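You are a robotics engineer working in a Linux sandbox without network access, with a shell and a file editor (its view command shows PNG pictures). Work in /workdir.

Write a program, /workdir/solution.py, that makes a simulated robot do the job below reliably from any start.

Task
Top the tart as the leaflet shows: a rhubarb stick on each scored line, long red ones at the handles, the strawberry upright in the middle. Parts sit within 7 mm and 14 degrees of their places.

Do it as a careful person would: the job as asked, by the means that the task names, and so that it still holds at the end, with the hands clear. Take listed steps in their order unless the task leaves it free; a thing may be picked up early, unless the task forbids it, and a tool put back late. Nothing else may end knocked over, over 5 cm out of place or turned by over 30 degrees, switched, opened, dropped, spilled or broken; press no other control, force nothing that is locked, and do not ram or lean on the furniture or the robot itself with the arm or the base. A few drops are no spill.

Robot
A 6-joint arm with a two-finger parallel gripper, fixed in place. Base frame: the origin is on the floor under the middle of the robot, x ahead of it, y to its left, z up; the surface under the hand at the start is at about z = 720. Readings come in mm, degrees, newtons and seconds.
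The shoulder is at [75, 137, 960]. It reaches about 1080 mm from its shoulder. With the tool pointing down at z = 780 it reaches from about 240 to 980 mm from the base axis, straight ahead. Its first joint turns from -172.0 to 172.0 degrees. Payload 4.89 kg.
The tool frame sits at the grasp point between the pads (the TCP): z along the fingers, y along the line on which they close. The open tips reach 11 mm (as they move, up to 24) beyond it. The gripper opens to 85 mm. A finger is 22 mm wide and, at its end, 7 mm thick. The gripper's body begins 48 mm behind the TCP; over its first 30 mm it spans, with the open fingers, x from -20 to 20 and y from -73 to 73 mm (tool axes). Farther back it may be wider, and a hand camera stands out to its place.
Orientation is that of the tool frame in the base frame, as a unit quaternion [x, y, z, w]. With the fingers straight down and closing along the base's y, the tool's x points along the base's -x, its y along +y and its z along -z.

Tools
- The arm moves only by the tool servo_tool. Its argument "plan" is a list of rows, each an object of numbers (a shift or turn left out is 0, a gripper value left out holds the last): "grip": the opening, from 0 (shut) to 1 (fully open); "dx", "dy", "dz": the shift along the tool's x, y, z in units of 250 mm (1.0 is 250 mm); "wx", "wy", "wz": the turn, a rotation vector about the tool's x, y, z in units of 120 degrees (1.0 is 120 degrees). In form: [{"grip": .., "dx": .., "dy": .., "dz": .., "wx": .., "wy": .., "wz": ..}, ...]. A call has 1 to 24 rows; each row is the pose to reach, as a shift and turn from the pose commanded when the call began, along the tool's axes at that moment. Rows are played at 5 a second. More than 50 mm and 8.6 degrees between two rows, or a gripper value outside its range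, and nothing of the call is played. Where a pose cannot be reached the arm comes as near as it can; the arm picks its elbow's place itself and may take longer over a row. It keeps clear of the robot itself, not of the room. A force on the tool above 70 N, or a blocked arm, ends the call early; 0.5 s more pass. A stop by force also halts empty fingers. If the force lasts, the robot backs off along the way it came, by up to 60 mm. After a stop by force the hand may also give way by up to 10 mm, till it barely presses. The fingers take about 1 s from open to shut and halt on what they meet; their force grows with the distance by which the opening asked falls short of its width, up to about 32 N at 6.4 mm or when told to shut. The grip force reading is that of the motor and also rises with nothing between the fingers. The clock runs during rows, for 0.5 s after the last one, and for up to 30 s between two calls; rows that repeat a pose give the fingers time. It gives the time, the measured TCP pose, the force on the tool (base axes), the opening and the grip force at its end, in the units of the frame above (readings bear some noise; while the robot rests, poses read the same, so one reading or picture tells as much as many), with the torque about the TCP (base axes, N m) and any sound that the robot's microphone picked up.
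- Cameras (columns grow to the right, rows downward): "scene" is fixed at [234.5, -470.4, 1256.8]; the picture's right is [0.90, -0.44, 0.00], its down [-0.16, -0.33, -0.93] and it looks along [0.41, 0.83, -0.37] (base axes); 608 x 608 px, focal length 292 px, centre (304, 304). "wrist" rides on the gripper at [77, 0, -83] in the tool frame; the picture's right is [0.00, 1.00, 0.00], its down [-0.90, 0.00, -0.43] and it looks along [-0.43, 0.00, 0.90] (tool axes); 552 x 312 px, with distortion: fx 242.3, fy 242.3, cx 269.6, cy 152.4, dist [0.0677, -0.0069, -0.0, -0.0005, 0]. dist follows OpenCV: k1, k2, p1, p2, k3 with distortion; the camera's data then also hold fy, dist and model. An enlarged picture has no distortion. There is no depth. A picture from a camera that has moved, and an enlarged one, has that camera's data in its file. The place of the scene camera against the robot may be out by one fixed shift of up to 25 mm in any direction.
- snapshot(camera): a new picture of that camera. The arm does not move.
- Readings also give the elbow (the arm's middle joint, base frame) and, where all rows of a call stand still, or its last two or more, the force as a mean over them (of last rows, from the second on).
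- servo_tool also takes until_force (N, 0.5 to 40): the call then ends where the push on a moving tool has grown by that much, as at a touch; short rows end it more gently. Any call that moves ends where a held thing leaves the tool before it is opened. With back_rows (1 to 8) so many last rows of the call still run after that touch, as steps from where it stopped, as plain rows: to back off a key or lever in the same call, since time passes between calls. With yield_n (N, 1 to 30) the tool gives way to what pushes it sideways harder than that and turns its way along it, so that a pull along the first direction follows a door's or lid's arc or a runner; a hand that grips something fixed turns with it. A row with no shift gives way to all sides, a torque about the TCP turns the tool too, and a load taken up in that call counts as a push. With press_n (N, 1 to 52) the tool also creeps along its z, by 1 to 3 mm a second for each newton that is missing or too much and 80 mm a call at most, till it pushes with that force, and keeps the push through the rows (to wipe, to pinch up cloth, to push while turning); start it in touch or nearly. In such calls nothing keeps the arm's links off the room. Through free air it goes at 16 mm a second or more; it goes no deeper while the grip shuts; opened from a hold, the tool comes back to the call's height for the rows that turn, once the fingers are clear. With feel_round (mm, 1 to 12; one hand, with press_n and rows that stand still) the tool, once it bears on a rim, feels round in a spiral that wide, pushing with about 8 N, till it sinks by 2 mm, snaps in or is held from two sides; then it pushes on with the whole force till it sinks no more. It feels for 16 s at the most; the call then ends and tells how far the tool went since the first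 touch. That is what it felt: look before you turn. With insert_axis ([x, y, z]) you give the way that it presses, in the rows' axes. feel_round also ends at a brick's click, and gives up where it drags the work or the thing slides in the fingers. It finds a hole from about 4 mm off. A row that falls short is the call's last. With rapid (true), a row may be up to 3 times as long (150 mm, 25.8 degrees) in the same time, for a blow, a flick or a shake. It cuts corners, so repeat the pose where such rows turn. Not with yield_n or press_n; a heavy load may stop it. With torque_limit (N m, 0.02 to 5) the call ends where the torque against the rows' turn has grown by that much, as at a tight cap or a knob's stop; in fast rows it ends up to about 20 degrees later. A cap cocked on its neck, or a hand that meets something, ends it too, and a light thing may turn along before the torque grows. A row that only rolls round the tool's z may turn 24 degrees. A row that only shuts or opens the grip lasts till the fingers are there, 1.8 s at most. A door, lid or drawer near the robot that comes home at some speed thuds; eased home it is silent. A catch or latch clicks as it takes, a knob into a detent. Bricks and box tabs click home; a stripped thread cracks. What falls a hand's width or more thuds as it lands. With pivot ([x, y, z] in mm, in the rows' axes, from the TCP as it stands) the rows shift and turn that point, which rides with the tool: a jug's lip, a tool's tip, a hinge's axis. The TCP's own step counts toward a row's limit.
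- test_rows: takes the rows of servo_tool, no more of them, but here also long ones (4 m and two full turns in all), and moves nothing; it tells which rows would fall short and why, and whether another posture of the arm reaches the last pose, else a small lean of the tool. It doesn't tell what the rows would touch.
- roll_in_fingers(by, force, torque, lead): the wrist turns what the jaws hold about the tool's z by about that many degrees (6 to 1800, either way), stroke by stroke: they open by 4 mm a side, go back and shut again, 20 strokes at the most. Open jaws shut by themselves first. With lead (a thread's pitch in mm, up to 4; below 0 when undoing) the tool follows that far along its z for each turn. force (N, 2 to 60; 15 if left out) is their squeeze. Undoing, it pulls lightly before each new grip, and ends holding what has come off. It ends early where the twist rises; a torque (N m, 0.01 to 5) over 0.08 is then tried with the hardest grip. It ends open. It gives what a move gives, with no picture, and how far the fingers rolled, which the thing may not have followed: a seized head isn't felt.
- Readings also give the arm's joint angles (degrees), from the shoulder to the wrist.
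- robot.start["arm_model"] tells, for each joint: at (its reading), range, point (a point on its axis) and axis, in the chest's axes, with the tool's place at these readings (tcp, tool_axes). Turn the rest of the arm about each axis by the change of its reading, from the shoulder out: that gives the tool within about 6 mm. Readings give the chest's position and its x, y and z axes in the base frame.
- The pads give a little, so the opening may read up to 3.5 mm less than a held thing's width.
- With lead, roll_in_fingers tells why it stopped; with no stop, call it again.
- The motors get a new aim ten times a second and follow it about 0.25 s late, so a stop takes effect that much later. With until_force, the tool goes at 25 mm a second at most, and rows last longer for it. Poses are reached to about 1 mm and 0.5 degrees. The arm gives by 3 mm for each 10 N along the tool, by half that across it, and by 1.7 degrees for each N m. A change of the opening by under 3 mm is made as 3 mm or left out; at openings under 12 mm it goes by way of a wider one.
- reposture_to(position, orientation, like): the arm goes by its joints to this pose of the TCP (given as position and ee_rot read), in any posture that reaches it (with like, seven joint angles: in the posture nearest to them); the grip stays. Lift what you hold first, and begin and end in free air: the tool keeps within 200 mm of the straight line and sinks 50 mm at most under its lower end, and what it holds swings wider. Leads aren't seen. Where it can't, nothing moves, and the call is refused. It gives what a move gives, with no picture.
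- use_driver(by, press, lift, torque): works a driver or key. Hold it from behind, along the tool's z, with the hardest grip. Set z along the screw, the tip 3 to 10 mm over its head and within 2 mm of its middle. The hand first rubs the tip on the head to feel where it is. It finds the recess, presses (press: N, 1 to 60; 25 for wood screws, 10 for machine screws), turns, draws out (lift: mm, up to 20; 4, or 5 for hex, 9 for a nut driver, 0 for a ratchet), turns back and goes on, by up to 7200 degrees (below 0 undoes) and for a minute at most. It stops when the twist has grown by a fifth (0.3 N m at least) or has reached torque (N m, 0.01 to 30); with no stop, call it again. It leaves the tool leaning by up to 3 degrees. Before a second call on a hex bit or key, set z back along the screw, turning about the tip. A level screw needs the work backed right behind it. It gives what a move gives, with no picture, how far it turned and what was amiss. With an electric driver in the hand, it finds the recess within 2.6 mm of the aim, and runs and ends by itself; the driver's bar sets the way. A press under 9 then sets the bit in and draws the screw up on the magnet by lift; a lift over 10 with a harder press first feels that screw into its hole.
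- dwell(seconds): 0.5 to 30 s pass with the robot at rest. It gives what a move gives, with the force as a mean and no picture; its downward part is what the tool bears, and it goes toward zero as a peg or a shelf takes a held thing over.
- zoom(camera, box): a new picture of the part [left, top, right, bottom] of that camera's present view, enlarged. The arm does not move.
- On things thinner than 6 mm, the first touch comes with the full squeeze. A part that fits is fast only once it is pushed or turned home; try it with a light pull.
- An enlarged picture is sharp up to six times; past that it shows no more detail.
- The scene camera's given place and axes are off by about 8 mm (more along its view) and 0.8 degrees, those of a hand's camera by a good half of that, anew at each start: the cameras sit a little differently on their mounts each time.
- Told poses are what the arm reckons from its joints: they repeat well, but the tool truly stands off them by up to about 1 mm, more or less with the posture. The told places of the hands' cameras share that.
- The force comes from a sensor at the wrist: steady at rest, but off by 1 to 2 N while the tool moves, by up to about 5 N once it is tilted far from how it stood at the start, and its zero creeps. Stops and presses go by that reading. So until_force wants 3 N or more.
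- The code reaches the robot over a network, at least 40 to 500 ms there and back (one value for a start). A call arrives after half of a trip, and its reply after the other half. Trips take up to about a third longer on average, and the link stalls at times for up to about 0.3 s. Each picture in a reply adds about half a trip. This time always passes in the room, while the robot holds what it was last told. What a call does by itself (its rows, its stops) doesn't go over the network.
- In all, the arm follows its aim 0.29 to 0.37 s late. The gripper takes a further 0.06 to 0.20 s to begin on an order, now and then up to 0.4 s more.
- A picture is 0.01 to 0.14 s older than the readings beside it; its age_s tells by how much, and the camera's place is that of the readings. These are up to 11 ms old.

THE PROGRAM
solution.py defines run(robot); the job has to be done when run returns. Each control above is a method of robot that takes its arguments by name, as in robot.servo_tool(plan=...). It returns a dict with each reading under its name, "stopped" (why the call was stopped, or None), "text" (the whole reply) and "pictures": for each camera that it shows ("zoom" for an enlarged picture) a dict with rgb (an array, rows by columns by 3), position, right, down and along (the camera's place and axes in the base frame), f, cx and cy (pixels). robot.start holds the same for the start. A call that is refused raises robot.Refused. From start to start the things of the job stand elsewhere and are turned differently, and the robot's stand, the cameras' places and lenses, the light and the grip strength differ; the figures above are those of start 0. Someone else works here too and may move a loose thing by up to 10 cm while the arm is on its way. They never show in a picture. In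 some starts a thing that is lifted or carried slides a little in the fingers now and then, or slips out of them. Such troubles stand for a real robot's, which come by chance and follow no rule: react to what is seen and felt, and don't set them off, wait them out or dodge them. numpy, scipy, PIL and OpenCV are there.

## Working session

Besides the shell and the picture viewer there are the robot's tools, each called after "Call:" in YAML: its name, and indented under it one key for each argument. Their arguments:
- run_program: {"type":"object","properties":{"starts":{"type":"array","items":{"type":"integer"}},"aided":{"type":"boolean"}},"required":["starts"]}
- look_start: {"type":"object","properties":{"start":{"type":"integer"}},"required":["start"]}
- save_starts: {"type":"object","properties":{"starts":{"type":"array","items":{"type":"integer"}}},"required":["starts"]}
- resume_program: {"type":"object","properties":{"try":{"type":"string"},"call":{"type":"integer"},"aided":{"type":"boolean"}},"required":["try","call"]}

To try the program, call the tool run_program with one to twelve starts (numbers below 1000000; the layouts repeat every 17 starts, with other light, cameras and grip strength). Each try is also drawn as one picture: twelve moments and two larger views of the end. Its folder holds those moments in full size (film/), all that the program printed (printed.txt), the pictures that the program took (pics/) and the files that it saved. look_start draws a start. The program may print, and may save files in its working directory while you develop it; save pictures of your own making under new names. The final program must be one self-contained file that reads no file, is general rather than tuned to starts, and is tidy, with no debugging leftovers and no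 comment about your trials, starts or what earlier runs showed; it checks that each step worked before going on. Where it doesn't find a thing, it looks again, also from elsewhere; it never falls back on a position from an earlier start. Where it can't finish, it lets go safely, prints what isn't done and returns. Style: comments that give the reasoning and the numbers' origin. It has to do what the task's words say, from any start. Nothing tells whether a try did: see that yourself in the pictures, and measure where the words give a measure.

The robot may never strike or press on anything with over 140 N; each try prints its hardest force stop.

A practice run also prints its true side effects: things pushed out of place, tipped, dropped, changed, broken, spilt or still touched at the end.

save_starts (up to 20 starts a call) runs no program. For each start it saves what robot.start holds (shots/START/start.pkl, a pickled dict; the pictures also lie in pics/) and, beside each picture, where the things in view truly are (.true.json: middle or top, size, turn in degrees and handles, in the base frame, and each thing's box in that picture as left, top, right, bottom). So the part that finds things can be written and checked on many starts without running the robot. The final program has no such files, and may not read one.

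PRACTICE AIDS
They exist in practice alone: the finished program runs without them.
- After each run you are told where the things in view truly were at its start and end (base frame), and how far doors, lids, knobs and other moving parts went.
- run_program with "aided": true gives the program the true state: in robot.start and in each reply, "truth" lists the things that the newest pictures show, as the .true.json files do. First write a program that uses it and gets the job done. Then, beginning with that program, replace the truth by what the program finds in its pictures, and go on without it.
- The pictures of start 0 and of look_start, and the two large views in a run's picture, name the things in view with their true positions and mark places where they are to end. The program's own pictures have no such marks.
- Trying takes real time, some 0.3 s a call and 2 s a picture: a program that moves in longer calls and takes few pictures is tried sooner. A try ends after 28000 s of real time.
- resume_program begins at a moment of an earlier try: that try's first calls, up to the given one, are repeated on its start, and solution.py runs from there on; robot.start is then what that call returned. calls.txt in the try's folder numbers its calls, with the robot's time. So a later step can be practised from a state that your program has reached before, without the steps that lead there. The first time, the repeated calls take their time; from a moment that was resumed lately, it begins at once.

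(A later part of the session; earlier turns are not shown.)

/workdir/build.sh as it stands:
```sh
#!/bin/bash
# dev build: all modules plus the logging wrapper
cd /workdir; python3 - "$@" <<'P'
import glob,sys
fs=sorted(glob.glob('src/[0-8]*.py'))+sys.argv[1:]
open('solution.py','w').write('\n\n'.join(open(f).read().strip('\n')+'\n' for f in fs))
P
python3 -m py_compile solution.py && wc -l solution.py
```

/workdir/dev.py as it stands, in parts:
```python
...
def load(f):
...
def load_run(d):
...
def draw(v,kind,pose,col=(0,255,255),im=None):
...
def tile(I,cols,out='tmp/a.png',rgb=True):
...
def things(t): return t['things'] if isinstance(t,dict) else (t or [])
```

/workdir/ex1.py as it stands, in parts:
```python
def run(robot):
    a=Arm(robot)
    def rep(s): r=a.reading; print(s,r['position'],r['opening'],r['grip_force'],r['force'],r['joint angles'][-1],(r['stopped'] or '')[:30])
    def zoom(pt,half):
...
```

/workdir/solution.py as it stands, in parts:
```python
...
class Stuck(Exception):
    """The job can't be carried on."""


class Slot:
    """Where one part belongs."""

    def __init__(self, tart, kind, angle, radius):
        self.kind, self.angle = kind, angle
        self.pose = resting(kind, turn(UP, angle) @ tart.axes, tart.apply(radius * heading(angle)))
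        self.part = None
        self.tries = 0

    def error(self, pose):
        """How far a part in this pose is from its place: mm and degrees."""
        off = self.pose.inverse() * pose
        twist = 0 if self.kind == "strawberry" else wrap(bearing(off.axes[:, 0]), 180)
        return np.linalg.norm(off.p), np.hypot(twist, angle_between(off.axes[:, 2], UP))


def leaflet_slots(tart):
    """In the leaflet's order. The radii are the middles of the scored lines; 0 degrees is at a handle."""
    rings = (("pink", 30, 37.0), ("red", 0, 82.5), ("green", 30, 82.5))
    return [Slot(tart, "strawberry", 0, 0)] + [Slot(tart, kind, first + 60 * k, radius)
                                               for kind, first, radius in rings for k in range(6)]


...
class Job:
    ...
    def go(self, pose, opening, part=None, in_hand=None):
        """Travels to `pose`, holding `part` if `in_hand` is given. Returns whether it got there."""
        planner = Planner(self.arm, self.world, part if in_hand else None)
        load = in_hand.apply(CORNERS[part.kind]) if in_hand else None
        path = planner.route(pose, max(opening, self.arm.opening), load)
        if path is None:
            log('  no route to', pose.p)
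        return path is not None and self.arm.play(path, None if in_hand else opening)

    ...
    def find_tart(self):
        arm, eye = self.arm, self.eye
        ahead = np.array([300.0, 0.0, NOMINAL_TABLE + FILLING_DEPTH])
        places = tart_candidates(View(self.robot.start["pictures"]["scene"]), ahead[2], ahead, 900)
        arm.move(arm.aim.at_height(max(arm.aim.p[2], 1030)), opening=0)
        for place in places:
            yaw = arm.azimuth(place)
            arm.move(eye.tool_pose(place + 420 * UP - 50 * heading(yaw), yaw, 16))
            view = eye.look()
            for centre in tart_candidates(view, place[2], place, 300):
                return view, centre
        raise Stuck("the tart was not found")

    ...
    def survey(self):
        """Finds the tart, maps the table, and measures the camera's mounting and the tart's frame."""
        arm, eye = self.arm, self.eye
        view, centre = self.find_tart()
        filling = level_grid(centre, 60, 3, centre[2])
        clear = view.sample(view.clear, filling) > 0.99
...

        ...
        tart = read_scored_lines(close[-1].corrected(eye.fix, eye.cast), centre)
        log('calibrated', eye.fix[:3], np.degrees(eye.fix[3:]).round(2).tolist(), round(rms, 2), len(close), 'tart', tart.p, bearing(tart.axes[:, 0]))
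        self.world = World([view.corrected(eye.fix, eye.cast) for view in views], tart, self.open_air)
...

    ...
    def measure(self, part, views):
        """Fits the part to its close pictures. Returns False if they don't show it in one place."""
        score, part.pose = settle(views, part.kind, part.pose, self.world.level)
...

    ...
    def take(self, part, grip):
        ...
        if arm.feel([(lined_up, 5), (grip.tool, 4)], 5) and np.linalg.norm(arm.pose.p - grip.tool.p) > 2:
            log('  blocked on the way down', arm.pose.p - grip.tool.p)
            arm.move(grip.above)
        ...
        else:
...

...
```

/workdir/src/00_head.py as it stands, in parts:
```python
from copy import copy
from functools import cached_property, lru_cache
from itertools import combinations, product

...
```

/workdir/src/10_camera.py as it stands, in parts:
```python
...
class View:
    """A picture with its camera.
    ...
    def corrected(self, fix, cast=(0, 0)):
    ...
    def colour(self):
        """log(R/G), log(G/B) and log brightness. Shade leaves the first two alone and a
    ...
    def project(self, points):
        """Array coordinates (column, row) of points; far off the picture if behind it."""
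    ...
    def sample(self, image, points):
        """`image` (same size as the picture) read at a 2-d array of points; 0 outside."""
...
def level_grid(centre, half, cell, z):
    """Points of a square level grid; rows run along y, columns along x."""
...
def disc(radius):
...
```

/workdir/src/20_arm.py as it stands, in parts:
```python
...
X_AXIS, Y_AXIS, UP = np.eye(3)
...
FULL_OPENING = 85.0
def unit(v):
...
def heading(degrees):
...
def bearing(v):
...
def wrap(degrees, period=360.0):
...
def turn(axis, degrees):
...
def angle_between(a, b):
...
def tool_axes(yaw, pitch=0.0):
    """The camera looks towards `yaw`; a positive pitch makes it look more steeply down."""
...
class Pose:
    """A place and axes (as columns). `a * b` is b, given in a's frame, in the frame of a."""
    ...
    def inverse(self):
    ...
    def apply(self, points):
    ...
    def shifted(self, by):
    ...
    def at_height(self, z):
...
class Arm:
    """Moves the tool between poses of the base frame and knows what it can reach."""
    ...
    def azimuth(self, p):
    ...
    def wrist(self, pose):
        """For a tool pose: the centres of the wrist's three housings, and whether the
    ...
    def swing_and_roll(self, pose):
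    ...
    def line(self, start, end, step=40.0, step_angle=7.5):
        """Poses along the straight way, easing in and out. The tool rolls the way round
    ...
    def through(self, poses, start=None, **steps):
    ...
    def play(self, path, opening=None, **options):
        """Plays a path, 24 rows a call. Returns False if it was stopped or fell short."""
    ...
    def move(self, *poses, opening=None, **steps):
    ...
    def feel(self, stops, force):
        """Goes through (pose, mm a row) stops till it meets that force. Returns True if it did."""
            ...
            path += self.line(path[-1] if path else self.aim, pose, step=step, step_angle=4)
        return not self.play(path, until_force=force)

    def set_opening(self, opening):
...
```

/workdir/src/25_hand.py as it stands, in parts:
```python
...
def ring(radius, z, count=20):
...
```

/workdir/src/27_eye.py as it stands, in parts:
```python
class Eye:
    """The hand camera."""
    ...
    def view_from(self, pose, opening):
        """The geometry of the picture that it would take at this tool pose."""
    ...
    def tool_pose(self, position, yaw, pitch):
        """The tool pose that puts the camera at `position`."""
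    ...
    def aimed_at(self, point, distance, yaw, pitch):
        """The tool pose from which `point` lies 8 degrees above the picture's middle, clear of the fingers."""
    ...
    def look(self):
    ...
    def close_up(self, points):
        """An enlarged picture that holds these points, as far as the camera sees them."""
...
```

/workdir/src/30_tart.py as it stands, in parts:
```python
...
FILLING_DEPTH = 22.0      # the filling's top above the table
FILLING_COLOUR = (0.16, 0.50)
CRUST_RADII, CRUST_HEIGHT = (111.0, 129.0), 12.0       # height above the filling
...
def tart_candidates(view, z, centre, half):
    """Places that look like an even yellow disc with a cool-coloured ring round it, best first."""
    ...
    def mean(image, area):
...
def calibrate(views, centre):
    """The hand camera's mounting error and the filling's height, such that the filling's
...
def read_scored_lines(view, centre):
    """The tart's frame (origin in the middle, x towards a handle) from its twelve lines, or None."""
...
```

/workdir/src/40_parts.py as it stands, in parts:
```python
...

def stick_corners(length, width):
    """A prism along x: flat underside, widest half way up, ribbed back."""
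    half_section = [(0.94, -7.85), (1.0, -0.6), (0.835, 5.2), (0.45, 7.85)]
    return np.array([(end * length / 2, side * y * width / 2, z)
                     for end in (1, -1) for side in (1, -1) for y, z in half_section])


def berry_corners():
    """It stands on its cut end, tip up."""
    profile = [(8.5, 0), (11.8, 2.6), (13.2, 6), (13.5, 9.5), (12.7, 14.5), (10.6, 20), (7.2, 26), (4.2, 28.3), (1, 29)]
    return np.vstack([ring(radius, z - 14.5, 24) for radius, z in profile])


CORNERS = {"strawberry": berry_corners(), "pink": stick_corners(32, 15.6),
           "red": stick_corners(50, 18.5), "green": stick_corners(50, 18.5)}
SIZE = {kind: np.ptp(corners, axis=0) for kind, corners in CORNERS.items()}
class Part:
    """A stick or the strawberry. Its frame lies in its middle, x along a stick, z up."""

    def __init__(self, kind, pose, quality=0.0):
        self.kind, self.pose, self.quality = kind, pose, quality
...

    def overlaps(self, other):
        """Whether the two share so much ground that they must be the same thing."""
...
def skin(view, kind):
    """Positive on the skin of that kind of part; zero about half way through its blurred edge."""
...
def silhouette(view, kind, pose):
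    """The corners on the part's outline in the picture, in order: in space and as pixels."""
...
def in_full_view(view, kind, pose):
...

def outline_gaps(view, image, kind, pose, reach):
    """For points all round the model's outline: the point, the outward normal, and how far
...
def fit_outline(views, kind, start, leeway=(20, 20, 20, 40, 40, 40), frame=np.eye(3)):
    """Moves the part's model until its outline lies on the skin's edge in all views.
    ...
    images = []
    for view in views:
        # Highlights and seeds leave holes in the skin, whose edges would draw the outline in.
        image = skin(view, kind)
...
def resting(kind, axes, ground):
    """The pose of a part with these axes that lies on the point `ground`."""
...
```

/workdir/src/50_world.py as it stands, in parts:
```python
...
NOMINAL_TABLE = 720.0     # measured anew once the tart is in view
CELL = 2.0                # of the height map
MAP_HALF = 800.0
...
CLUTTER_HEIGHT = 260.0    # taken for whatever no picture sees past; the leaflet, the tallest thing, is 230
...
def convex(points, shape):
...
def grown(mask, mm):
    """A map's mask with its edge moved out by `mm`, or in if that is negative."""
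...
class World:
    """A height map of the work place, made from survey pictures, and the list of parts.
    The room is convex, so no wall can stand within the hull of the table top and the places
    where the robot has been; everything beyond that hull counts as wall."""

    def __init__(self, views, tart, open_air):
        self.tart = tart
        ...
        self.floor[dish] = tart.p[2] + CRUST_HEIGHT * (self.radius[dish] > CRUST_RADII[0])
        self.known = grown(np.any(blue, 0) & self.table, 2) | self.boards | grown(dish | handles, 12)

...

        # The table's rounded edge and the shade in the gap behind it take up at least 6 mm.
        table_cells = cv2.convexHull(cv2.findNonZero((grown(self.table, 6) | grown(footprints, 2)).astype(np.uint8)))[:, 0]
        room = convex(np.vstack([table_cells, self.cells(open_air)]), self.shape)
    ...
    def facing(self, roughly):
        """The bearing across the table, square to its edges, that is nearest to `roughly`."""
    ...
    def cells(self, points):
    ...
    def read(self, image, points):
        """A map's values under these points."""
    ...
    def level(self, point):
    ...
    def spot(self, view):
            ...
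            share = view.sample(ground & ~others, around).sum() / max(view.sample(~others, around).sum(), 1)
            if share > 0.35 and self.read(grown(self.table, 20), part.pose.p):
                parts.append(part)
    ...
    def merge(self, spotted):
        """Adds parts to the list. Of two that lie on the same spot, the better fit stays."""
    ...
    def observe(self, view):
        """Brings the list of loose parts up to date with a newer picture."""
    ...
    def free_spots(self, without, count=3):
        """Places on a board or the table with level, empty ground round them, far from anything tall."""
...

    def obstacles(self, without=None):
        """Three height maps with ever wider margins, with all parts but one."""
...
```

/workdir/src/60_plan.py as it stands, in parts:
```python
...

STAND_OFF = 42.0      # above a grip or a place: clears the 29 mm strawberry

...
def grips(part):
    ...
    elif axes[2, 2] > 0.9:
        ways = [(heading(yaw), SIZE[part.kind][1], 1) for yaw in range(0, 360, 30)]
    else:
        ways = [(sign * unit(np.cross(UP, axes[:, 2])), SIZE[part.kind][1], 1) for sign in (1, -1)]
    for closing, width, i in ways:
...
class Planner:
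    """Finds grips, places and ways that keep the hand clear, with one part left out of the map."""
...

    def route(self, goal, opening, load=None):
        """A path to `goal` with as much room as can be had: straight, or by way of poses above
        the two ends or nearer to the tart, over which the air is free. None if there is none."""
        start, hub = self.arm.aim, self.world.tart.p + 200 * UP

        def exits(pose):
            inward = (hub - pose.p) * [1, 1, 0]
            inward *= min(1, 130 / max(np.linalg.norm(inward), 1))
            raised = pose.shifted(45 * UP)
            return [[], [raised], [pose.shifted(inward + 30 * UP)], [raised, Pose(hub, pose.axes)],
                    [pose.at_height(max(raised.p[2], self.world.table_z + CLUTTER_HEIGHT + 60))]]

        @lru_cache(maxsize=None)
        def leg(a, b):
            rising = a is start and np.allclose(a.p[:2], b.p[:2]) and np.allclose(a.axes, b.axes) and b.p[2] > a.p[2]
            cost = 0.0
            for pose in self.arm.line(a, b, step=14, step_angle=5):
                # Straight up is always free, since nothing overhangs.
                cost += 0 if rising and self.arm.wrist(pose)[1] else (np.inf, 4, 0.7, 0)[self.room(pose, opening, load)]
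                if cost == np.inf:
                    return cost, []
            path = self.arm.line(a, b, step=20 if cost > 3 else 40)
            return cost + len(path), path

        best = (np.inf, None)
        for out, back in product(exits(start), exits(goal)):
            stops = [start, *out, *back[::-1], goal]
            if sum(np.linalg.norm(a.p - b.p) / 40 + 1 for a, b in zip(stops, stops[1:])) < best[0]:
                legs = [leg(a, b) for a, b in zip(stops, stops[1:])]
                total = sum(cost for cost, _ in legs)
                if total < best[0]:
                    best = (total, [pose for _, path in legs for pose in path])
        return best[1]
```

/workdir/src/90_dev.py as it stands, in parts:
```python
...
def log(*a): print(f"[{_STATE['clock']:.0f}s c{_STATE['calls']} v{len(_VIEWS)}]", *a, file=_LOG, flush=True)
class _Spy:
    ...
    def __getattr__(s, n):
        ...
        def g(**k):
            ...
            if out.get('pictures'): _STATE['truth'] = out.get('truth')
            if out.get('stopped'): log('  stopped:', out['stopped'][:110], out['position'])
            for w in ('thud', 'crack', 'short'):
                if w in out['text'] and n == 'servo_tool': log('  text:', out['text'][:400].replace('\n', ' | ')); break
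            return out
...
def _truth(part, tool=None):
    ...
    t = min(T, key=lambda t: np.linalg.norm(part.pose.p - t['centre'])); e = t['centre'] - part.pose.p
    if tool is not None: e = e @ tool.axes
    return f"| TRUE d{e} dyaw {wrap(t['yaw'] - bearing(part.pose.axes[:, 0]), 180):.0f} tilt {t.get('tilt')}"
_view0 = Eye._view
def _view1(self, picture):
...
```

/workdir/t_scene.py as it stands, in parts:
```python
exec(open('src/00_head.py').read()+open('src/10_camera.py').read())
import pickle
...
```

View /workdir/tmp/a.png

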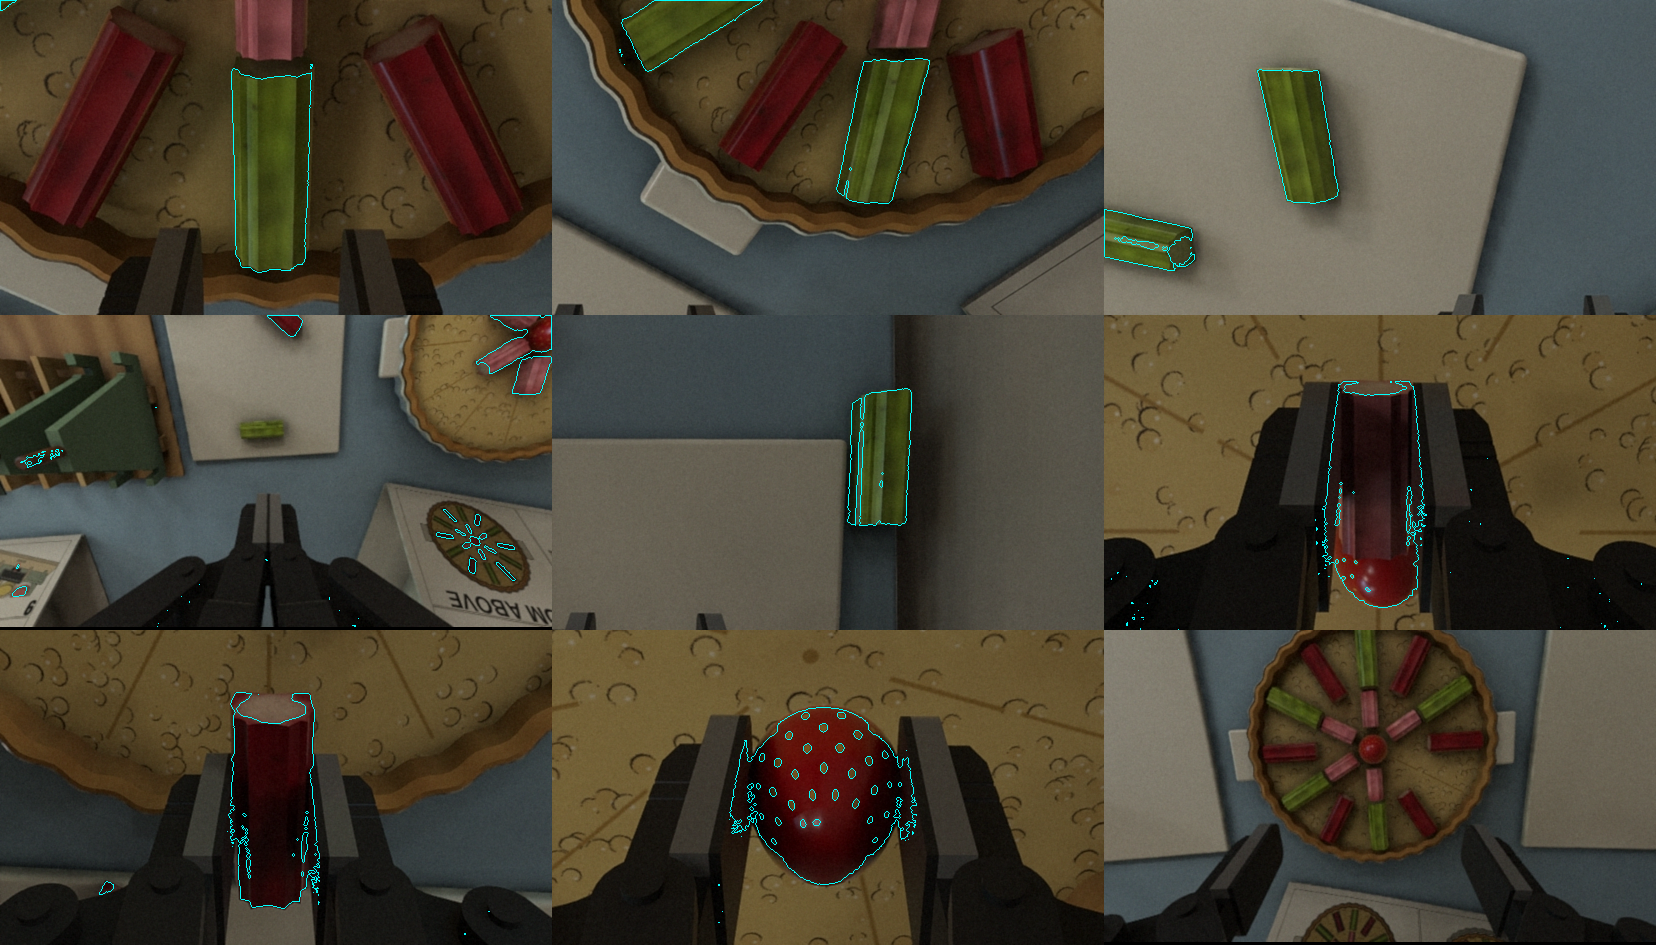

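```bash
cd /workdir && cat > t1.py <<'E'
exec(open('dev.py').read())
V=load_run('runs/010_start4')
tile([V[i].rgb for i in (0,1,2,3,4,5,42,43,44)],3)
for f in glob.glob('shots/4/pics/*true.json')+glob.glob('shots/21/pics/*true.json'):
    print([(t['centre'],t['tilt']) for t in json.load(open(f))['things'] if 'pink' in t['name']])
print({tuple(t['centre']) for v in V for t in things(v.truth) if 'pink' in t['name'] and t['centre'][2]<745})
V=load_run('runs/009_start15'); S=[v for v in V if v.opening<5]; C=[v for v in V if v.opening>80][:6]
c=np.array([516.6,-459.2,742.2]); fix,z,rms=calibrate(C,c)
w=World([v.corrected(fix,V[-1].cast) for v in S],Pose(c,turn(UP,45)),np.array([60,0,0])+ring(300,0))
al=(w.grid[w.table]-[512,-448,0])@heading(45); ac=(w.grid[w.table]-[512,-448,0])@heading(-45)
print([al[np.abs(ac-a)<10].max().round(1) for a in (-150,-50,50,150,300)])
E
python3 t1.py
```

```text
[([317.0, 672.0, 736.0], 0), ([609.0, 402.0, 736.0], 0), ([759.0, 522.0, 734.0], 25), ([840.0, 414.0, 736.0], 0), ([280.0, 744.0, 736.0], 0)]
[([317.0, 672.0, 736.0], 0), ([609.0, 402.0, 736.0], 0), ([759.0, 522.0, 734.0], 25), ([840.0, 414.0, 736.0], 0), ([280.0, 744.0, 736.0], 0)]
[([317.0, 672.0, 736.0], 0), ([609.0, 402.0, 736.0], 0), ([759.0, 522.0, 734.0], 25), ([280.0, 744.0, 736.0], 0), ([215.0, 598.0, 728.0], 0)]
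[([317.0, 672.0, 736.0], 0), ([609.0, 402.0, 736.0], 0), ([759.0, 522.0, 734.0], 25), ([280.0, 744.0, 736.0], 0), ([215.0, 598.0, 728.0], 0)]
{(840.0, 414.0, 736.0), (759.0, 522.0, 734.0), (280.0, 744.0, 736.0), (215.0, 598.0, 728.0), (703.0, 450.0, 736.0), (317.0, 672.0, 736.0), (609.0, 402.0, 736.0)}
[np.float64(388.5), np.float64(388.5), np.float64(388.5), np.float64(388.5), np.float64(387.1)]
```

View /workdir/tmp/a.png

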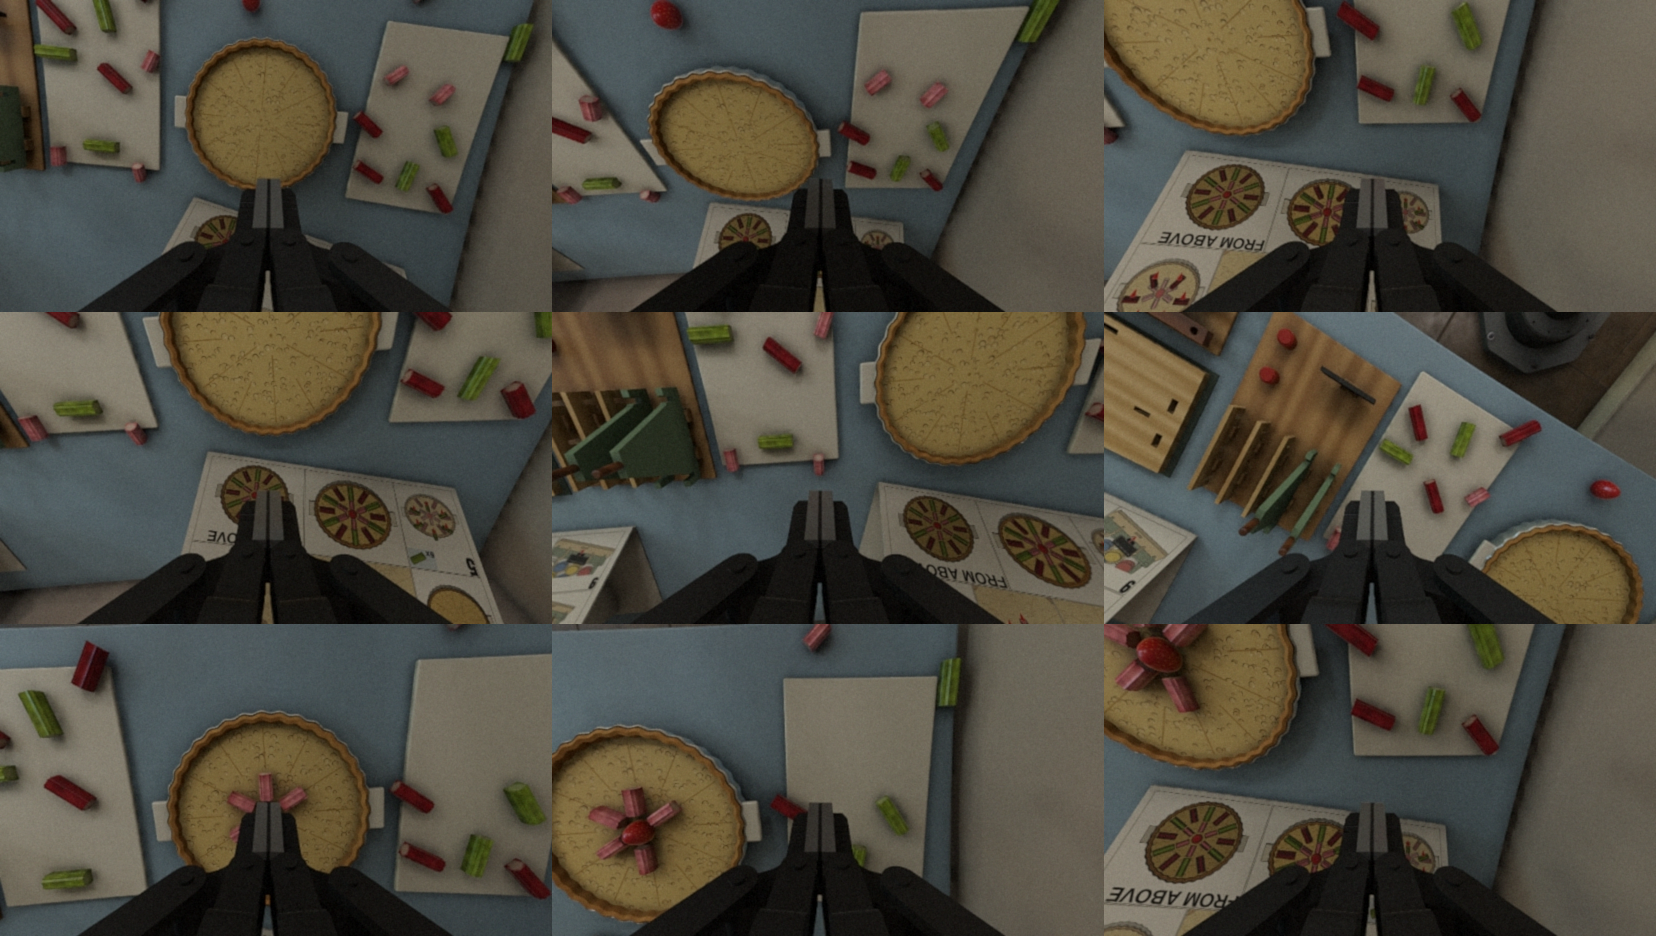

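```bash
cd /workdir && cat > t1.py <<'E'
exec(open('dev.py').read())
V=load_run('runs/010_start4')
I=[]
for i,k in ((18,'pink'),(20,'pink'),(22,'pink'),(93,'red'),(96,'red'),(94,'red'),(137,'green'),(119,'green'),(120,'green')):
    v=V[i]; s=skin(v,k); 
    a=np.clip(v.rgb[:,126:426].astype(float)*1.7,0,255).astype('u1')
    m=cv2.applyColorMap(np.uint8(np.clip(s[:,126:426]*200+128,0,255)),cv2.COLORMAP_TURBO)[...,::-1].copy()
    c=cv2.findContours((s[:,126:426]>0).astype('u1'),cv2.RETR_LIST,cv2.CHAIN_APPROX_NONE)[0]; cv2.drawContours(m,c,-1,(0,0,0),1)
    I.append(np.hstack([a,m])[:312])
tile(I,3)
E
python3 t1.py
```

```text
(no output)
```

View /workdir/tmp/a.png

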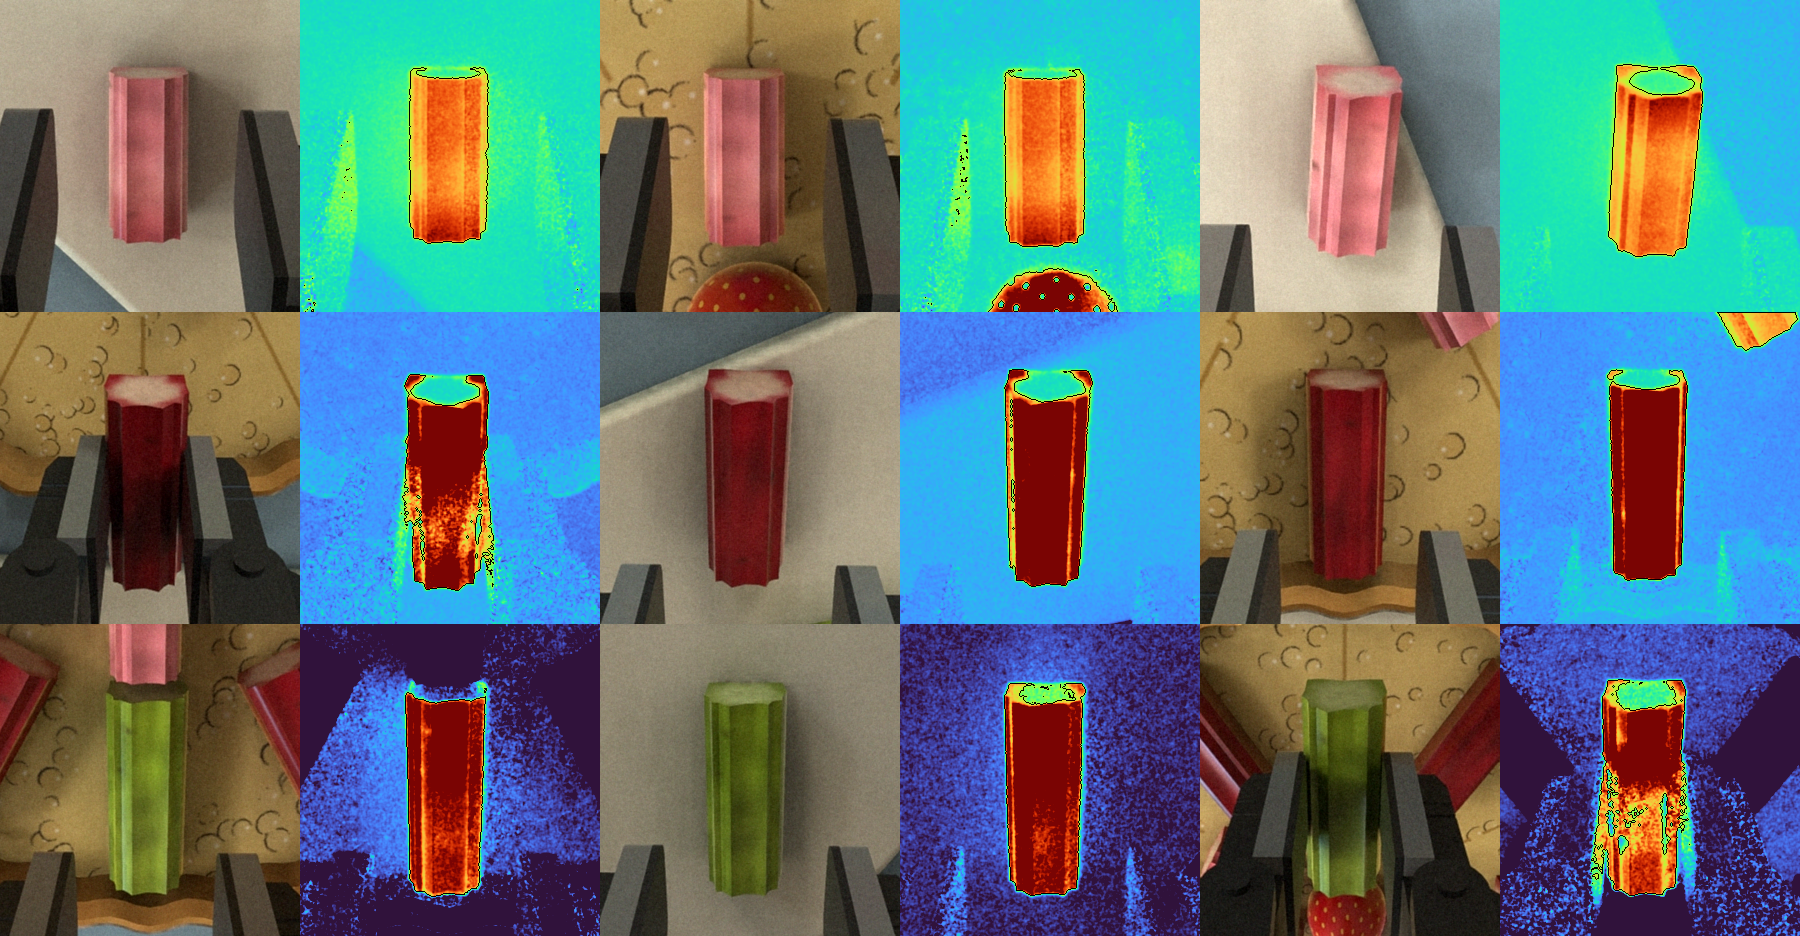

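```bash
cd /workdir && cat > t1.py <<'E'
exec(open('dev.py').read())
import re
V=load_run('runs/010_start4'); L=open('runs/010_start4/log.txt').read()
I=[]
for kind in ('red','green','pink'):
    acc=[];acc2=[]
    for m in re.finditer(r'v(\d+)\]\s+fit '+kind+r' 2 ([\d.]+) \[(.*?)\] y(-?\d+) p-?0 r-?0',L):
        v=V[int(m[1])-1]; p=Pose(np.array(m[3].split(),float),turn(UP,float(m[4])))
        s,p=fit_outline([V[int(m[1])-2],v],kind,p,(20,20,.03,.03,.03,40))
        loc=p.inverse().apply(v.position)
        if abs(loc[1])>8: continue
        y,z=np.meshgrid(np.arange(-12,12,.05),np.arange(12,-12,-.05))
        far=np.stack([np.full(y.shape,-np.sign(loc[0])*SIZE[kind][0]/2),y,z],-1)
        acc.append(v.sample(skin(v,kind)>0,p.apply(far)))
    im=cv2.cvtColor(np.uint8(np.mean(acc,0)*255),cv2.COLOR_GRAY2RGB); print(kind,len(acc))
    m=np.mean(acc,0); m=(m+m[:,::-1])/2
    print([(round(float(yy),1),round(12-.05*np.argmax(m[:,int((yy+12)/.05)]>.5),2)) for yy in np.arange(0,9.6,.5)])
    c=CORNERS[kind][:8,1:]; cv2.polylines(im,[cv2.convexHull(np.int32((c*[1,-1]+12)/.05))],True,(255,0,0),1); I.append(im)
for i in (13,14,16):
    v=V[i]; p=resting('strawberry',np.eye(3),np.array([425,433.5,720.2]) if i<16 else np.array([530,585,742.2]))
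    s,p=fit_outline([V[13],V[14]] if i<16 else [v],'strawberry',p,(20,20,.03,.03,.03,40)); print(s,p.p)
    u=v.project(p.p).astype(int); I.append(cv2.resize(np.clip(draw(v,'strawberry',p)[max(u[1]-110,0):u[1]+110,u[0]-110:u[0]+110]*1.6,0,255).astype('u1'),None,fx=2.18,fy=2.18))
tile(I,3)
E
python3 t1.py
```

```text
red 7
[(0.0, np.float64(7.1)), (0.5, np.float64(7.1)), (1.0, np.float64(7.2)), (1.5, np.float64(7.4)), (2.0, np.float64(7.4)), (2.5, np.float64(7.55)), (3.0, np.float64(7.65)), (3.5, np.float64(7.4)), (4.0, np.float64(7.1)), (4.5, np.float64(7.1)), (5.0, np.float64(7.05)), (5.5, np.float64(6.15)), (6.0, np.float64(5.7)), (6.5, np.float64(5.65)), (7.0, np.float64(5.2)), (7.5, np.float64(3.85)), (8.0, np.float64(2.2)), (8.5, np.float64(1.3)), (9.0, np.float64(-0.65)), (9.5, np.float64(-8.9))]
green 6
[(0.0, np.float64(7.15)), (0.5, np.float64(7.0)), (1.0, np.float64(7.15)), (1.5, np.float64(7.3)), (2.0, np.float64(7.35)), (2.5, np.float64(7.55)), (3.0, np.float64(7.55)), (3.5, np.float64(7.5)), (4.0, np.float64(7.4)), (4.5, np.float64(7.25)), (5.0, np.float64(6.95)), (5.5, np.float64(6.4)), (6.0, np.float64(5.9)), (6.5, np.float64(5.5)), (7.0, np.float64(5.35)), (7.5, np.float64(4.7)), (8.0, np.float64(4.25)), (8.5, np.float64(1.75)), (9.0, np.float64(-0.65)), (9.5, np.float64(-8.7))]
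pink 3
[(0.0, np.float64(6.65)), (0.5, np.float64(6.7)), (1.0, np.float64(7.1)), (1.5, np.float64(7.15)), (2.0, np.float64(7.25)), (2.5, np.float64(7.25)), (3.0, np.float64(7.1)), (3.5, np.float64(7.25)), (4.0, np.float64(6.85)), (4.5, np.float64(6.4)), (5.0, np.float64(5.7)), (5.5, np.float64(5.4)), (6.0, np.float64(5.15)), (6.5, np.float64(4.7)), (7.0, np.float64(2.0)), (7.5, np.float64(-0.15)), (8.0, np.float64(-5.05)), (8.5, np.float64(12.0)), (9.0, np.float64(12.0)), (9.5, np.float64(12.0))]
0.4772594204507407 [424.57 433.65 734.7 ]
0.4772594204507407 [424.57 433.65 734.7 ]
0.8087489897282721 [530.99 585.7  756.7 ]
```

View /workdir/tmp/a.png

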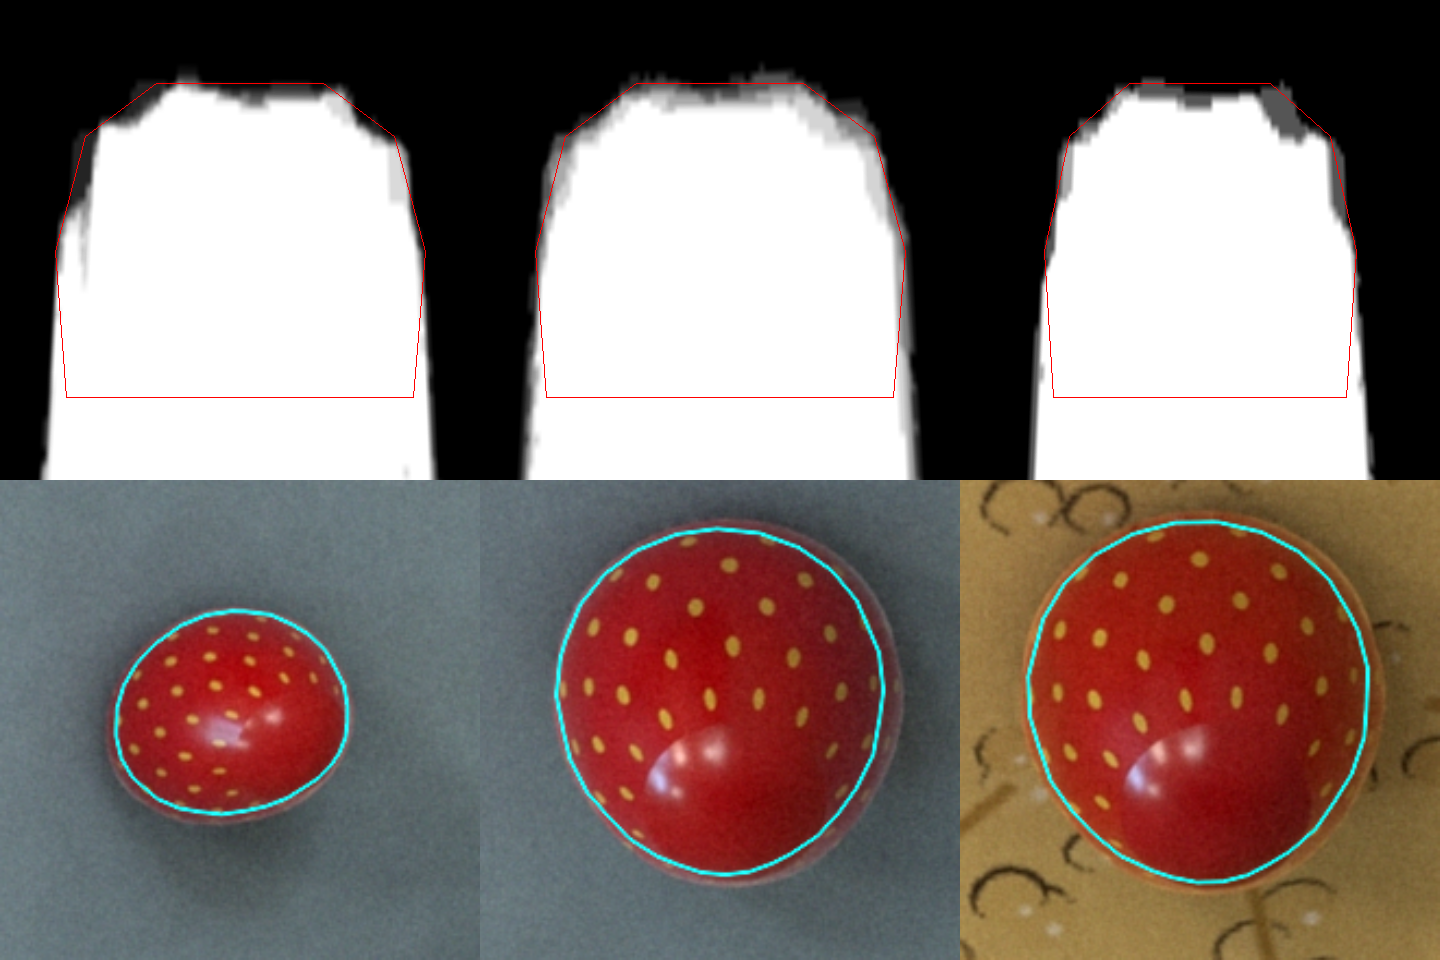

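```bash
cd /workdir && python3 - <<'E'
s=open('src/40_parts.py').read()
a=s.index("def stick_corners"); b=s.index("CORNERS = {")
s=s[:a]+'''def stick_corners(length, width):
    """A prism along x: flat underside, widest half way up, ribbed back. First the corners of
    one end, in order, then those of the other."""
    half = [(0.94, -7.85), (1.0, -0.6), (0.81, 5.2), (0.62, 5.9), (0.39, 7.85)]
    section = half + [(0, 7.0)] + [(-y, z) for y, z in half[::-1]]
    return np.array([(end * length / 2, y * width / 2, z) for end in (1, -1) for y, z in section])


def berry_corners():
    """It stands on its cut end, tip up. The profile is (radius, height)."""
    profile = [(9, 0), (12.4, 2.6), (13.8, 6), (14.1, 9.5), (13.3, 14.5), (11.1, 20), (7.6, 26), (4.4, 28.5), (1, 29.3)]
    return np.vstack([ring(radius, z - 14.5, 24) for radius, z in profile])


'''+s[b:]
a=s.index("def outline_gaps")
s=s[:a]+'''def skin_outline(view, kind, pose):
    """Points all round the skin as the camera sees it, the outward normal at each, and which of
    them lie on a stick's ends. A cut end is pale, so the skin stops at its near edge."""
    if kind == "strawberry":
        hull = silhouette(view, kind, pose)[0]
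        runs = [(np.vstack([hull, hull[:1]]), 100, False)]
    else:
        eye = pose.inverse().apply(view.position)[1:]
        section = CORNERS[kind][:len(CORNERS[kind]) // 2]
        rays = section[:, 1:] - eye
        angles = np.arctan2(rays @ [-eye[1], eye[0]], -rays @ eye)
        first, count = angles.argmin(), (angles.argmax() - angles.argmin()) % len(section) + 1
        near = np.roll(section, -first, 0)[:count]
        one, other = pose.apply(near), pose.apply(near[::-1] * [-1, 1, 1])
        runs = [(one, 22, True), ([one[-1], other[0]], 28, False), (other, 22, True), ([other[-1], one[0]], 28, False)]
    points, edges, at_end = [], [], []
    for corners, count, is_end in runs:
        steps = np.diff(corners, axis=0)
        lengths = np.r_[0, np.cumsum(np.linalg.norm(np.diff(view.project(corners), axis=0), axis=1) + 1e-6)]
        where = np.interp((np.arange(count) + 0.5) / count * lengths[-1], lengths, np.arange(len(lengths)))
        index = where.astype(int)
        points.append(np.asarray(corners)[index] + steps[index] * (where % 1)[:, None])
        edges.append(steps[index])
        at_end += [is_end] * count
    points = np.vstack(points)
    normals = np.cross(np.vstack(edges), points - view.position)
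    normals /= np.linalg.norm(normals, axis=1, keepdims=True)
    return points, normals * np.sign(np.sum(normals * (points - points.mean(0)))), np.array(at_end)


def outline_gaps(view, kind, pose, reach, ends_only=False):
    """Points of the model's outline, their normals, and how far along these (within `reach` mm)
    the skin ends in the picture; NaN where it doesn't."""
    points, normals, at_end = skin_outline(view, kind, pose)
    steps = np.linspace(-reach, reach, 41)
    profile = view.sample(closed_skin(view, kind), points[:, None] + normals[:, None] * steps[:, None])
    # A cut face that shows is tinted almost like skin.
    along = (np.vstack([points, view.position]) - pose.p) @ pose.axes[:, 0]
    profile[at_end & (along[:-1] * along[-1] > along[:-1] ** 2)] -= 0.15
    inner, outer = profile[:, :-1], profile[:, 1:]
    places = steps[:-1] + (steps[1] - steps[0]) * inner / np.maximum(inner - outer, 1e-6)
    places = np.where((inner > 0) & (outer < 0), places, np.inf)
    gaps = np.take_along_axis(places, np.abs(places).argmin(1)[:, None], 1)[:, 0]
    used = at_end if ends_only and at_end.any() else slice(None)
    return points[used], normals[used], np.where(np.isfinite(gaps), gaps, np.nan)[used]


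@lru_cache(maxsize=8)
def closed_skin(view, kind):
    """Highlights and seeds leave holes in the skin, whose edges would draw the outline in."""
    image = skin(view, kind)
    if kind == "strawberry":
        whole = ndimage.binary_fill_holes(image > 0)
    else:
        whole = cv2.morphologyEx((image > 0).astype(np.uint8), cv2.MORPH_CLOSE, disc(2)) > 0
    return np.where(whole & (image <= 0), np.float32(0.05), image)


FREE, FLAT = (20, 20, 20, 40, 40, 40), (20, 20, 0.03, 0.03, 0.03, 40)


def fit_outline(views, kind, start, leeway, frame=np.eye(3), ends_only=False):
    """Moves the part's model until its outline lies on the skin's edge in all views.

    `leeway` is how far it may be off `start`: mm along and degrees about the axes of `frame`.
    Returns the share of the outline that fits, and the pose."""
    prior = np.kron(np.eye(2), frame.T) / np.r_[leeway[:3], np.radians(leeway[3:])][:, None]
    pose = start
    for reach in (8, 7, 5, 5, 3.5, 3.5, 2.5, 2.5, 2, 1.5, 1.5, 1.5):
        off = np.r_[pose.p - start.p, Rotation.from_matrix(pose.axes @ start.axes.T).as_rotvec()]
        rows, wanted = [prior], [-prior @ off]
        for view in views:
            points, normals, gaps = outline_gaps(view, kind, pose, reach, ends_only)
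            seen = np.isfinite(gaps)
            weight = 1 / np.hypot(1, gaps[seen] / (0.25 * reach))
            rows.append(weight[:, None] * np.hstack([normals, np.cross(points - pose.p, normals)])[seen])
            wanted.append(weight * gaps[seen])
        step = np.linalg.lstsq(np.vstack(rows), np.concatenate(wanted), rcond=None)[0]
        pose = Pose(pose.p + step[:3], Rotation.from_rotvec(step[3:]).as_matrix() @ pose.axes)
    gaps = np.concatenate([outline_gaps(view, kind, pose, 1.5, ends_only)[2] for view in views])
    width = 0.8 if kind == "strawberry" else 0.5         # its rim gleams
    return float(np.nansum(np.exp(-0.5 * (gaps / width) ** 2)) / len(gaps)), pose


def resting(kind, axes, ground):
    """The pose of a part with these axes that lies on the point `ground`."""
    return Pose(ground - (CORNERS[kind] @ axes.T)[:, 2].min() * UP, axes)
'''
s=s.replace('''    def __init__(self, kind, pose, quality=0.0):''','''    def __init__(self, kind, pose, quality=0.0):''')
s=s.replace('''    def overlaps(self, other):''','''    def surroundings(self, mm):
        """Points that take in the part and so many mm round it."""
        return np.vstack([self.corners + offset for offset in ring(mm, 0, 8)])

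    def overlaps(self, other):''')
open('src/40_parts.py','w').write(s)

s=open('src/50_world.py').read()
s=s.replace("def __init__(self, views, tart, open_air):","def __init__(self, views, tart, open_air, with_parts=True):")
s=s.replace("        for view in views:\n            self.merge(self.spot(view))","        for view in views if with_parts else ():\n            self.merge(self.spot(view))")
s=s.replace('''        # The table's rounded edge and the shade in the gap behind it take up at least 6 mm.
''','''        # The skirting keeps the table's edge 17 mm off a wall.
''').replace("grown(self.table, 6) | grown(footprints, 2)","grown(self.table, 14) | grown(footprints, 2)")
s=s.replace('''        self.known = grown''','''        self.near_edge = ~grown(self.table, -30)
        self.near_table = grown(self.table, 20) & (self.radius < 620)
        self.known = grown''')
s=s.replace("self.read(grown(self.table, 20), part.pose.p)","self.read(self.near_table, part.pose.p)")
a=s.index("    def obstacles(")
s=s[:a]+'''    def ground(self, without):
        """The height map of the table, the boards, the tart and all parts but one."""
        heights = self.floor.copy()
        for part in self.parts:
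            if part is not without:
                footprint = convex(self.cells(part.corners), self.shape)
                heights[footprint] = np.maximum(heights[footprint], part.corners[:, 2].max())
        return heights

    def obstacles(self, without=None):
        """Three height maps of all but one part, with ever wider margins."""
        ground = self.ground(without)
        return [np.maximum(fixed, cv2.dilate(ground, disc(mm / CELL)) + up)
                for fixed, (mm, up) in zip(self._fixed_with_margins, ((0, 0.8), (4, 0.8), (12, 10)))]

    def fit(self, part, views):
        """How well the part fits its close pictures, and in what pose.

        On even ground it can only lie flat, and most lie right way up, so other poses have to
        fit clearly better. One picture can't tell a tilt from a change of place."""
        kind, ground = part.kind, self.ground(part)
        levels = {self.level(part.pose.p), *self.read(self.floor, part.corners)}
        upright = turn(UP, bearing(part.pose.axes[:, 0]))

        def flat(axes, level):
            start = resting(kind, axes, np.r_[part.pose.p[:2], level])
            sight = views[0].position - part.pose.p            # stay on the line of sight
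            start.p[:2] += sight[:2] * (start.p[2] - part.pose.p[2]) / sight[2]
            return fit_outline(views, kind, start, FLAT)

        trials = [(0.05, *flat(upright, level)) for level in levels]
        if max(score for _, score, _ in trials) < 0.88:
            if kind == "strawberry":
                lying = [turn(heading(yaw), 108) for yaw in range(0, 360, 60)]
            else:
                lying = [upright @ turn(X_AXIS, roll) for roll in (90, 180, 270)]
                lying += [turn(UP, yaw) @ turn(Y_AXIS, 90) for yaw in (0, 90, 180, 270)]
            trials += [(0.02, *flat(axes, level)) for axes in lying for level in levels]
            if len(views) > 1 and (kind == "strawberry" or np.ptp(self.read(ground, part.surroundings(5))) > 3):
                nearest = max(trials, key=lambda trial: trial[1])[2]
                _, free = fit_outline(views, kind, nearest, FREE)
                starts = [free.axes @ turn(X_AXIS, roll) for roll in range(0, 360, 30)]
                starts += [upright @ turn(Y_AXIS, pitch) for pitch in (-40, -20, 20, 40)]
                trials += [(-0.02, *fit_outline(views, kind, Pose(free.p, axes), FREE)) for axes in starts]

        # It can neither be sunk into the ground nor float above it.
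        lowest, highest = cv2.erode(ground, disc(2)), cv2.dilate(ground, disc(2))

        def merit(trial):
            favour, score, pose = trial
            points = pose.apply(np.vstack([CORNERS[kind] * [share, 1, 1] for share in (1, 0.7, 0.4, 0.1)]))
            astray = max((self.read(lowest, points) - points[:, 2]).max(), (points[:, 2] - self.read(highest, points)).min())
            return score + favour - 0.04 * np.clip(astray - 1.5, 0, 8)

        trials.sort(key=merit, reverse=True)
        log('    trials', [(round(merit(t), 2), _desc(t[2])[-12:]) for t in _distinct(trials)[:3]])
        return trials[0][1:]
'''
open('src/50_world.py','w').write(s)

s=open('src/60_plan.py').read()
s=s.replace("X_AXIS, Y_AXIS = np.eye(3)[:2]\n","")
s=s.replace("STAND_OFF = 42.0 ","BERRY_WIDTH = 27.0    # as the pads read it\nSTAND_OFF = 42.0 ",1)
s=s.replace("(heading(yaw), SIZE[part.kind][1], 1)","(heading(yaw), BERRY_WIDTH, 1)").replace("axes[:, 2])), SIZE[part.kind][1], 1)","axes[:, 2])), BERRY_WIDTH, 1)")
a=s.index("    def route(")
s=s[:a]+'''    def route(self, goal, opening, load=None):
        """A way to `goal` with as much room as can be had: straight, or by poses above the two
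        ends or nearer to the tart, over which the air is free. It is a list of (poses, cramped),
        or None if there is no way."""
        start, hub = self.arm.aim, self.world.tart.p + 200 * UP
        stuck = self.room(start, opening, load) == 0

        def exits(pose):
            inward = (hub - pose.p) * [1, 1, 0]
            raised = pose.shifted(35 * UP)
            aside = [[pose.shifted(inward * min(1, mm / max(np.linalg.norm(inward), 1)) + 35 * UP)] for mm in (40, 130)]
            high = pose.at_height(max(raised.p[2], self.world.table_z + CLUTTER_HEIGHT + 60))
            return [[], [raised], *aside, [raised, Pose(hub, pose.axes)], [high]]

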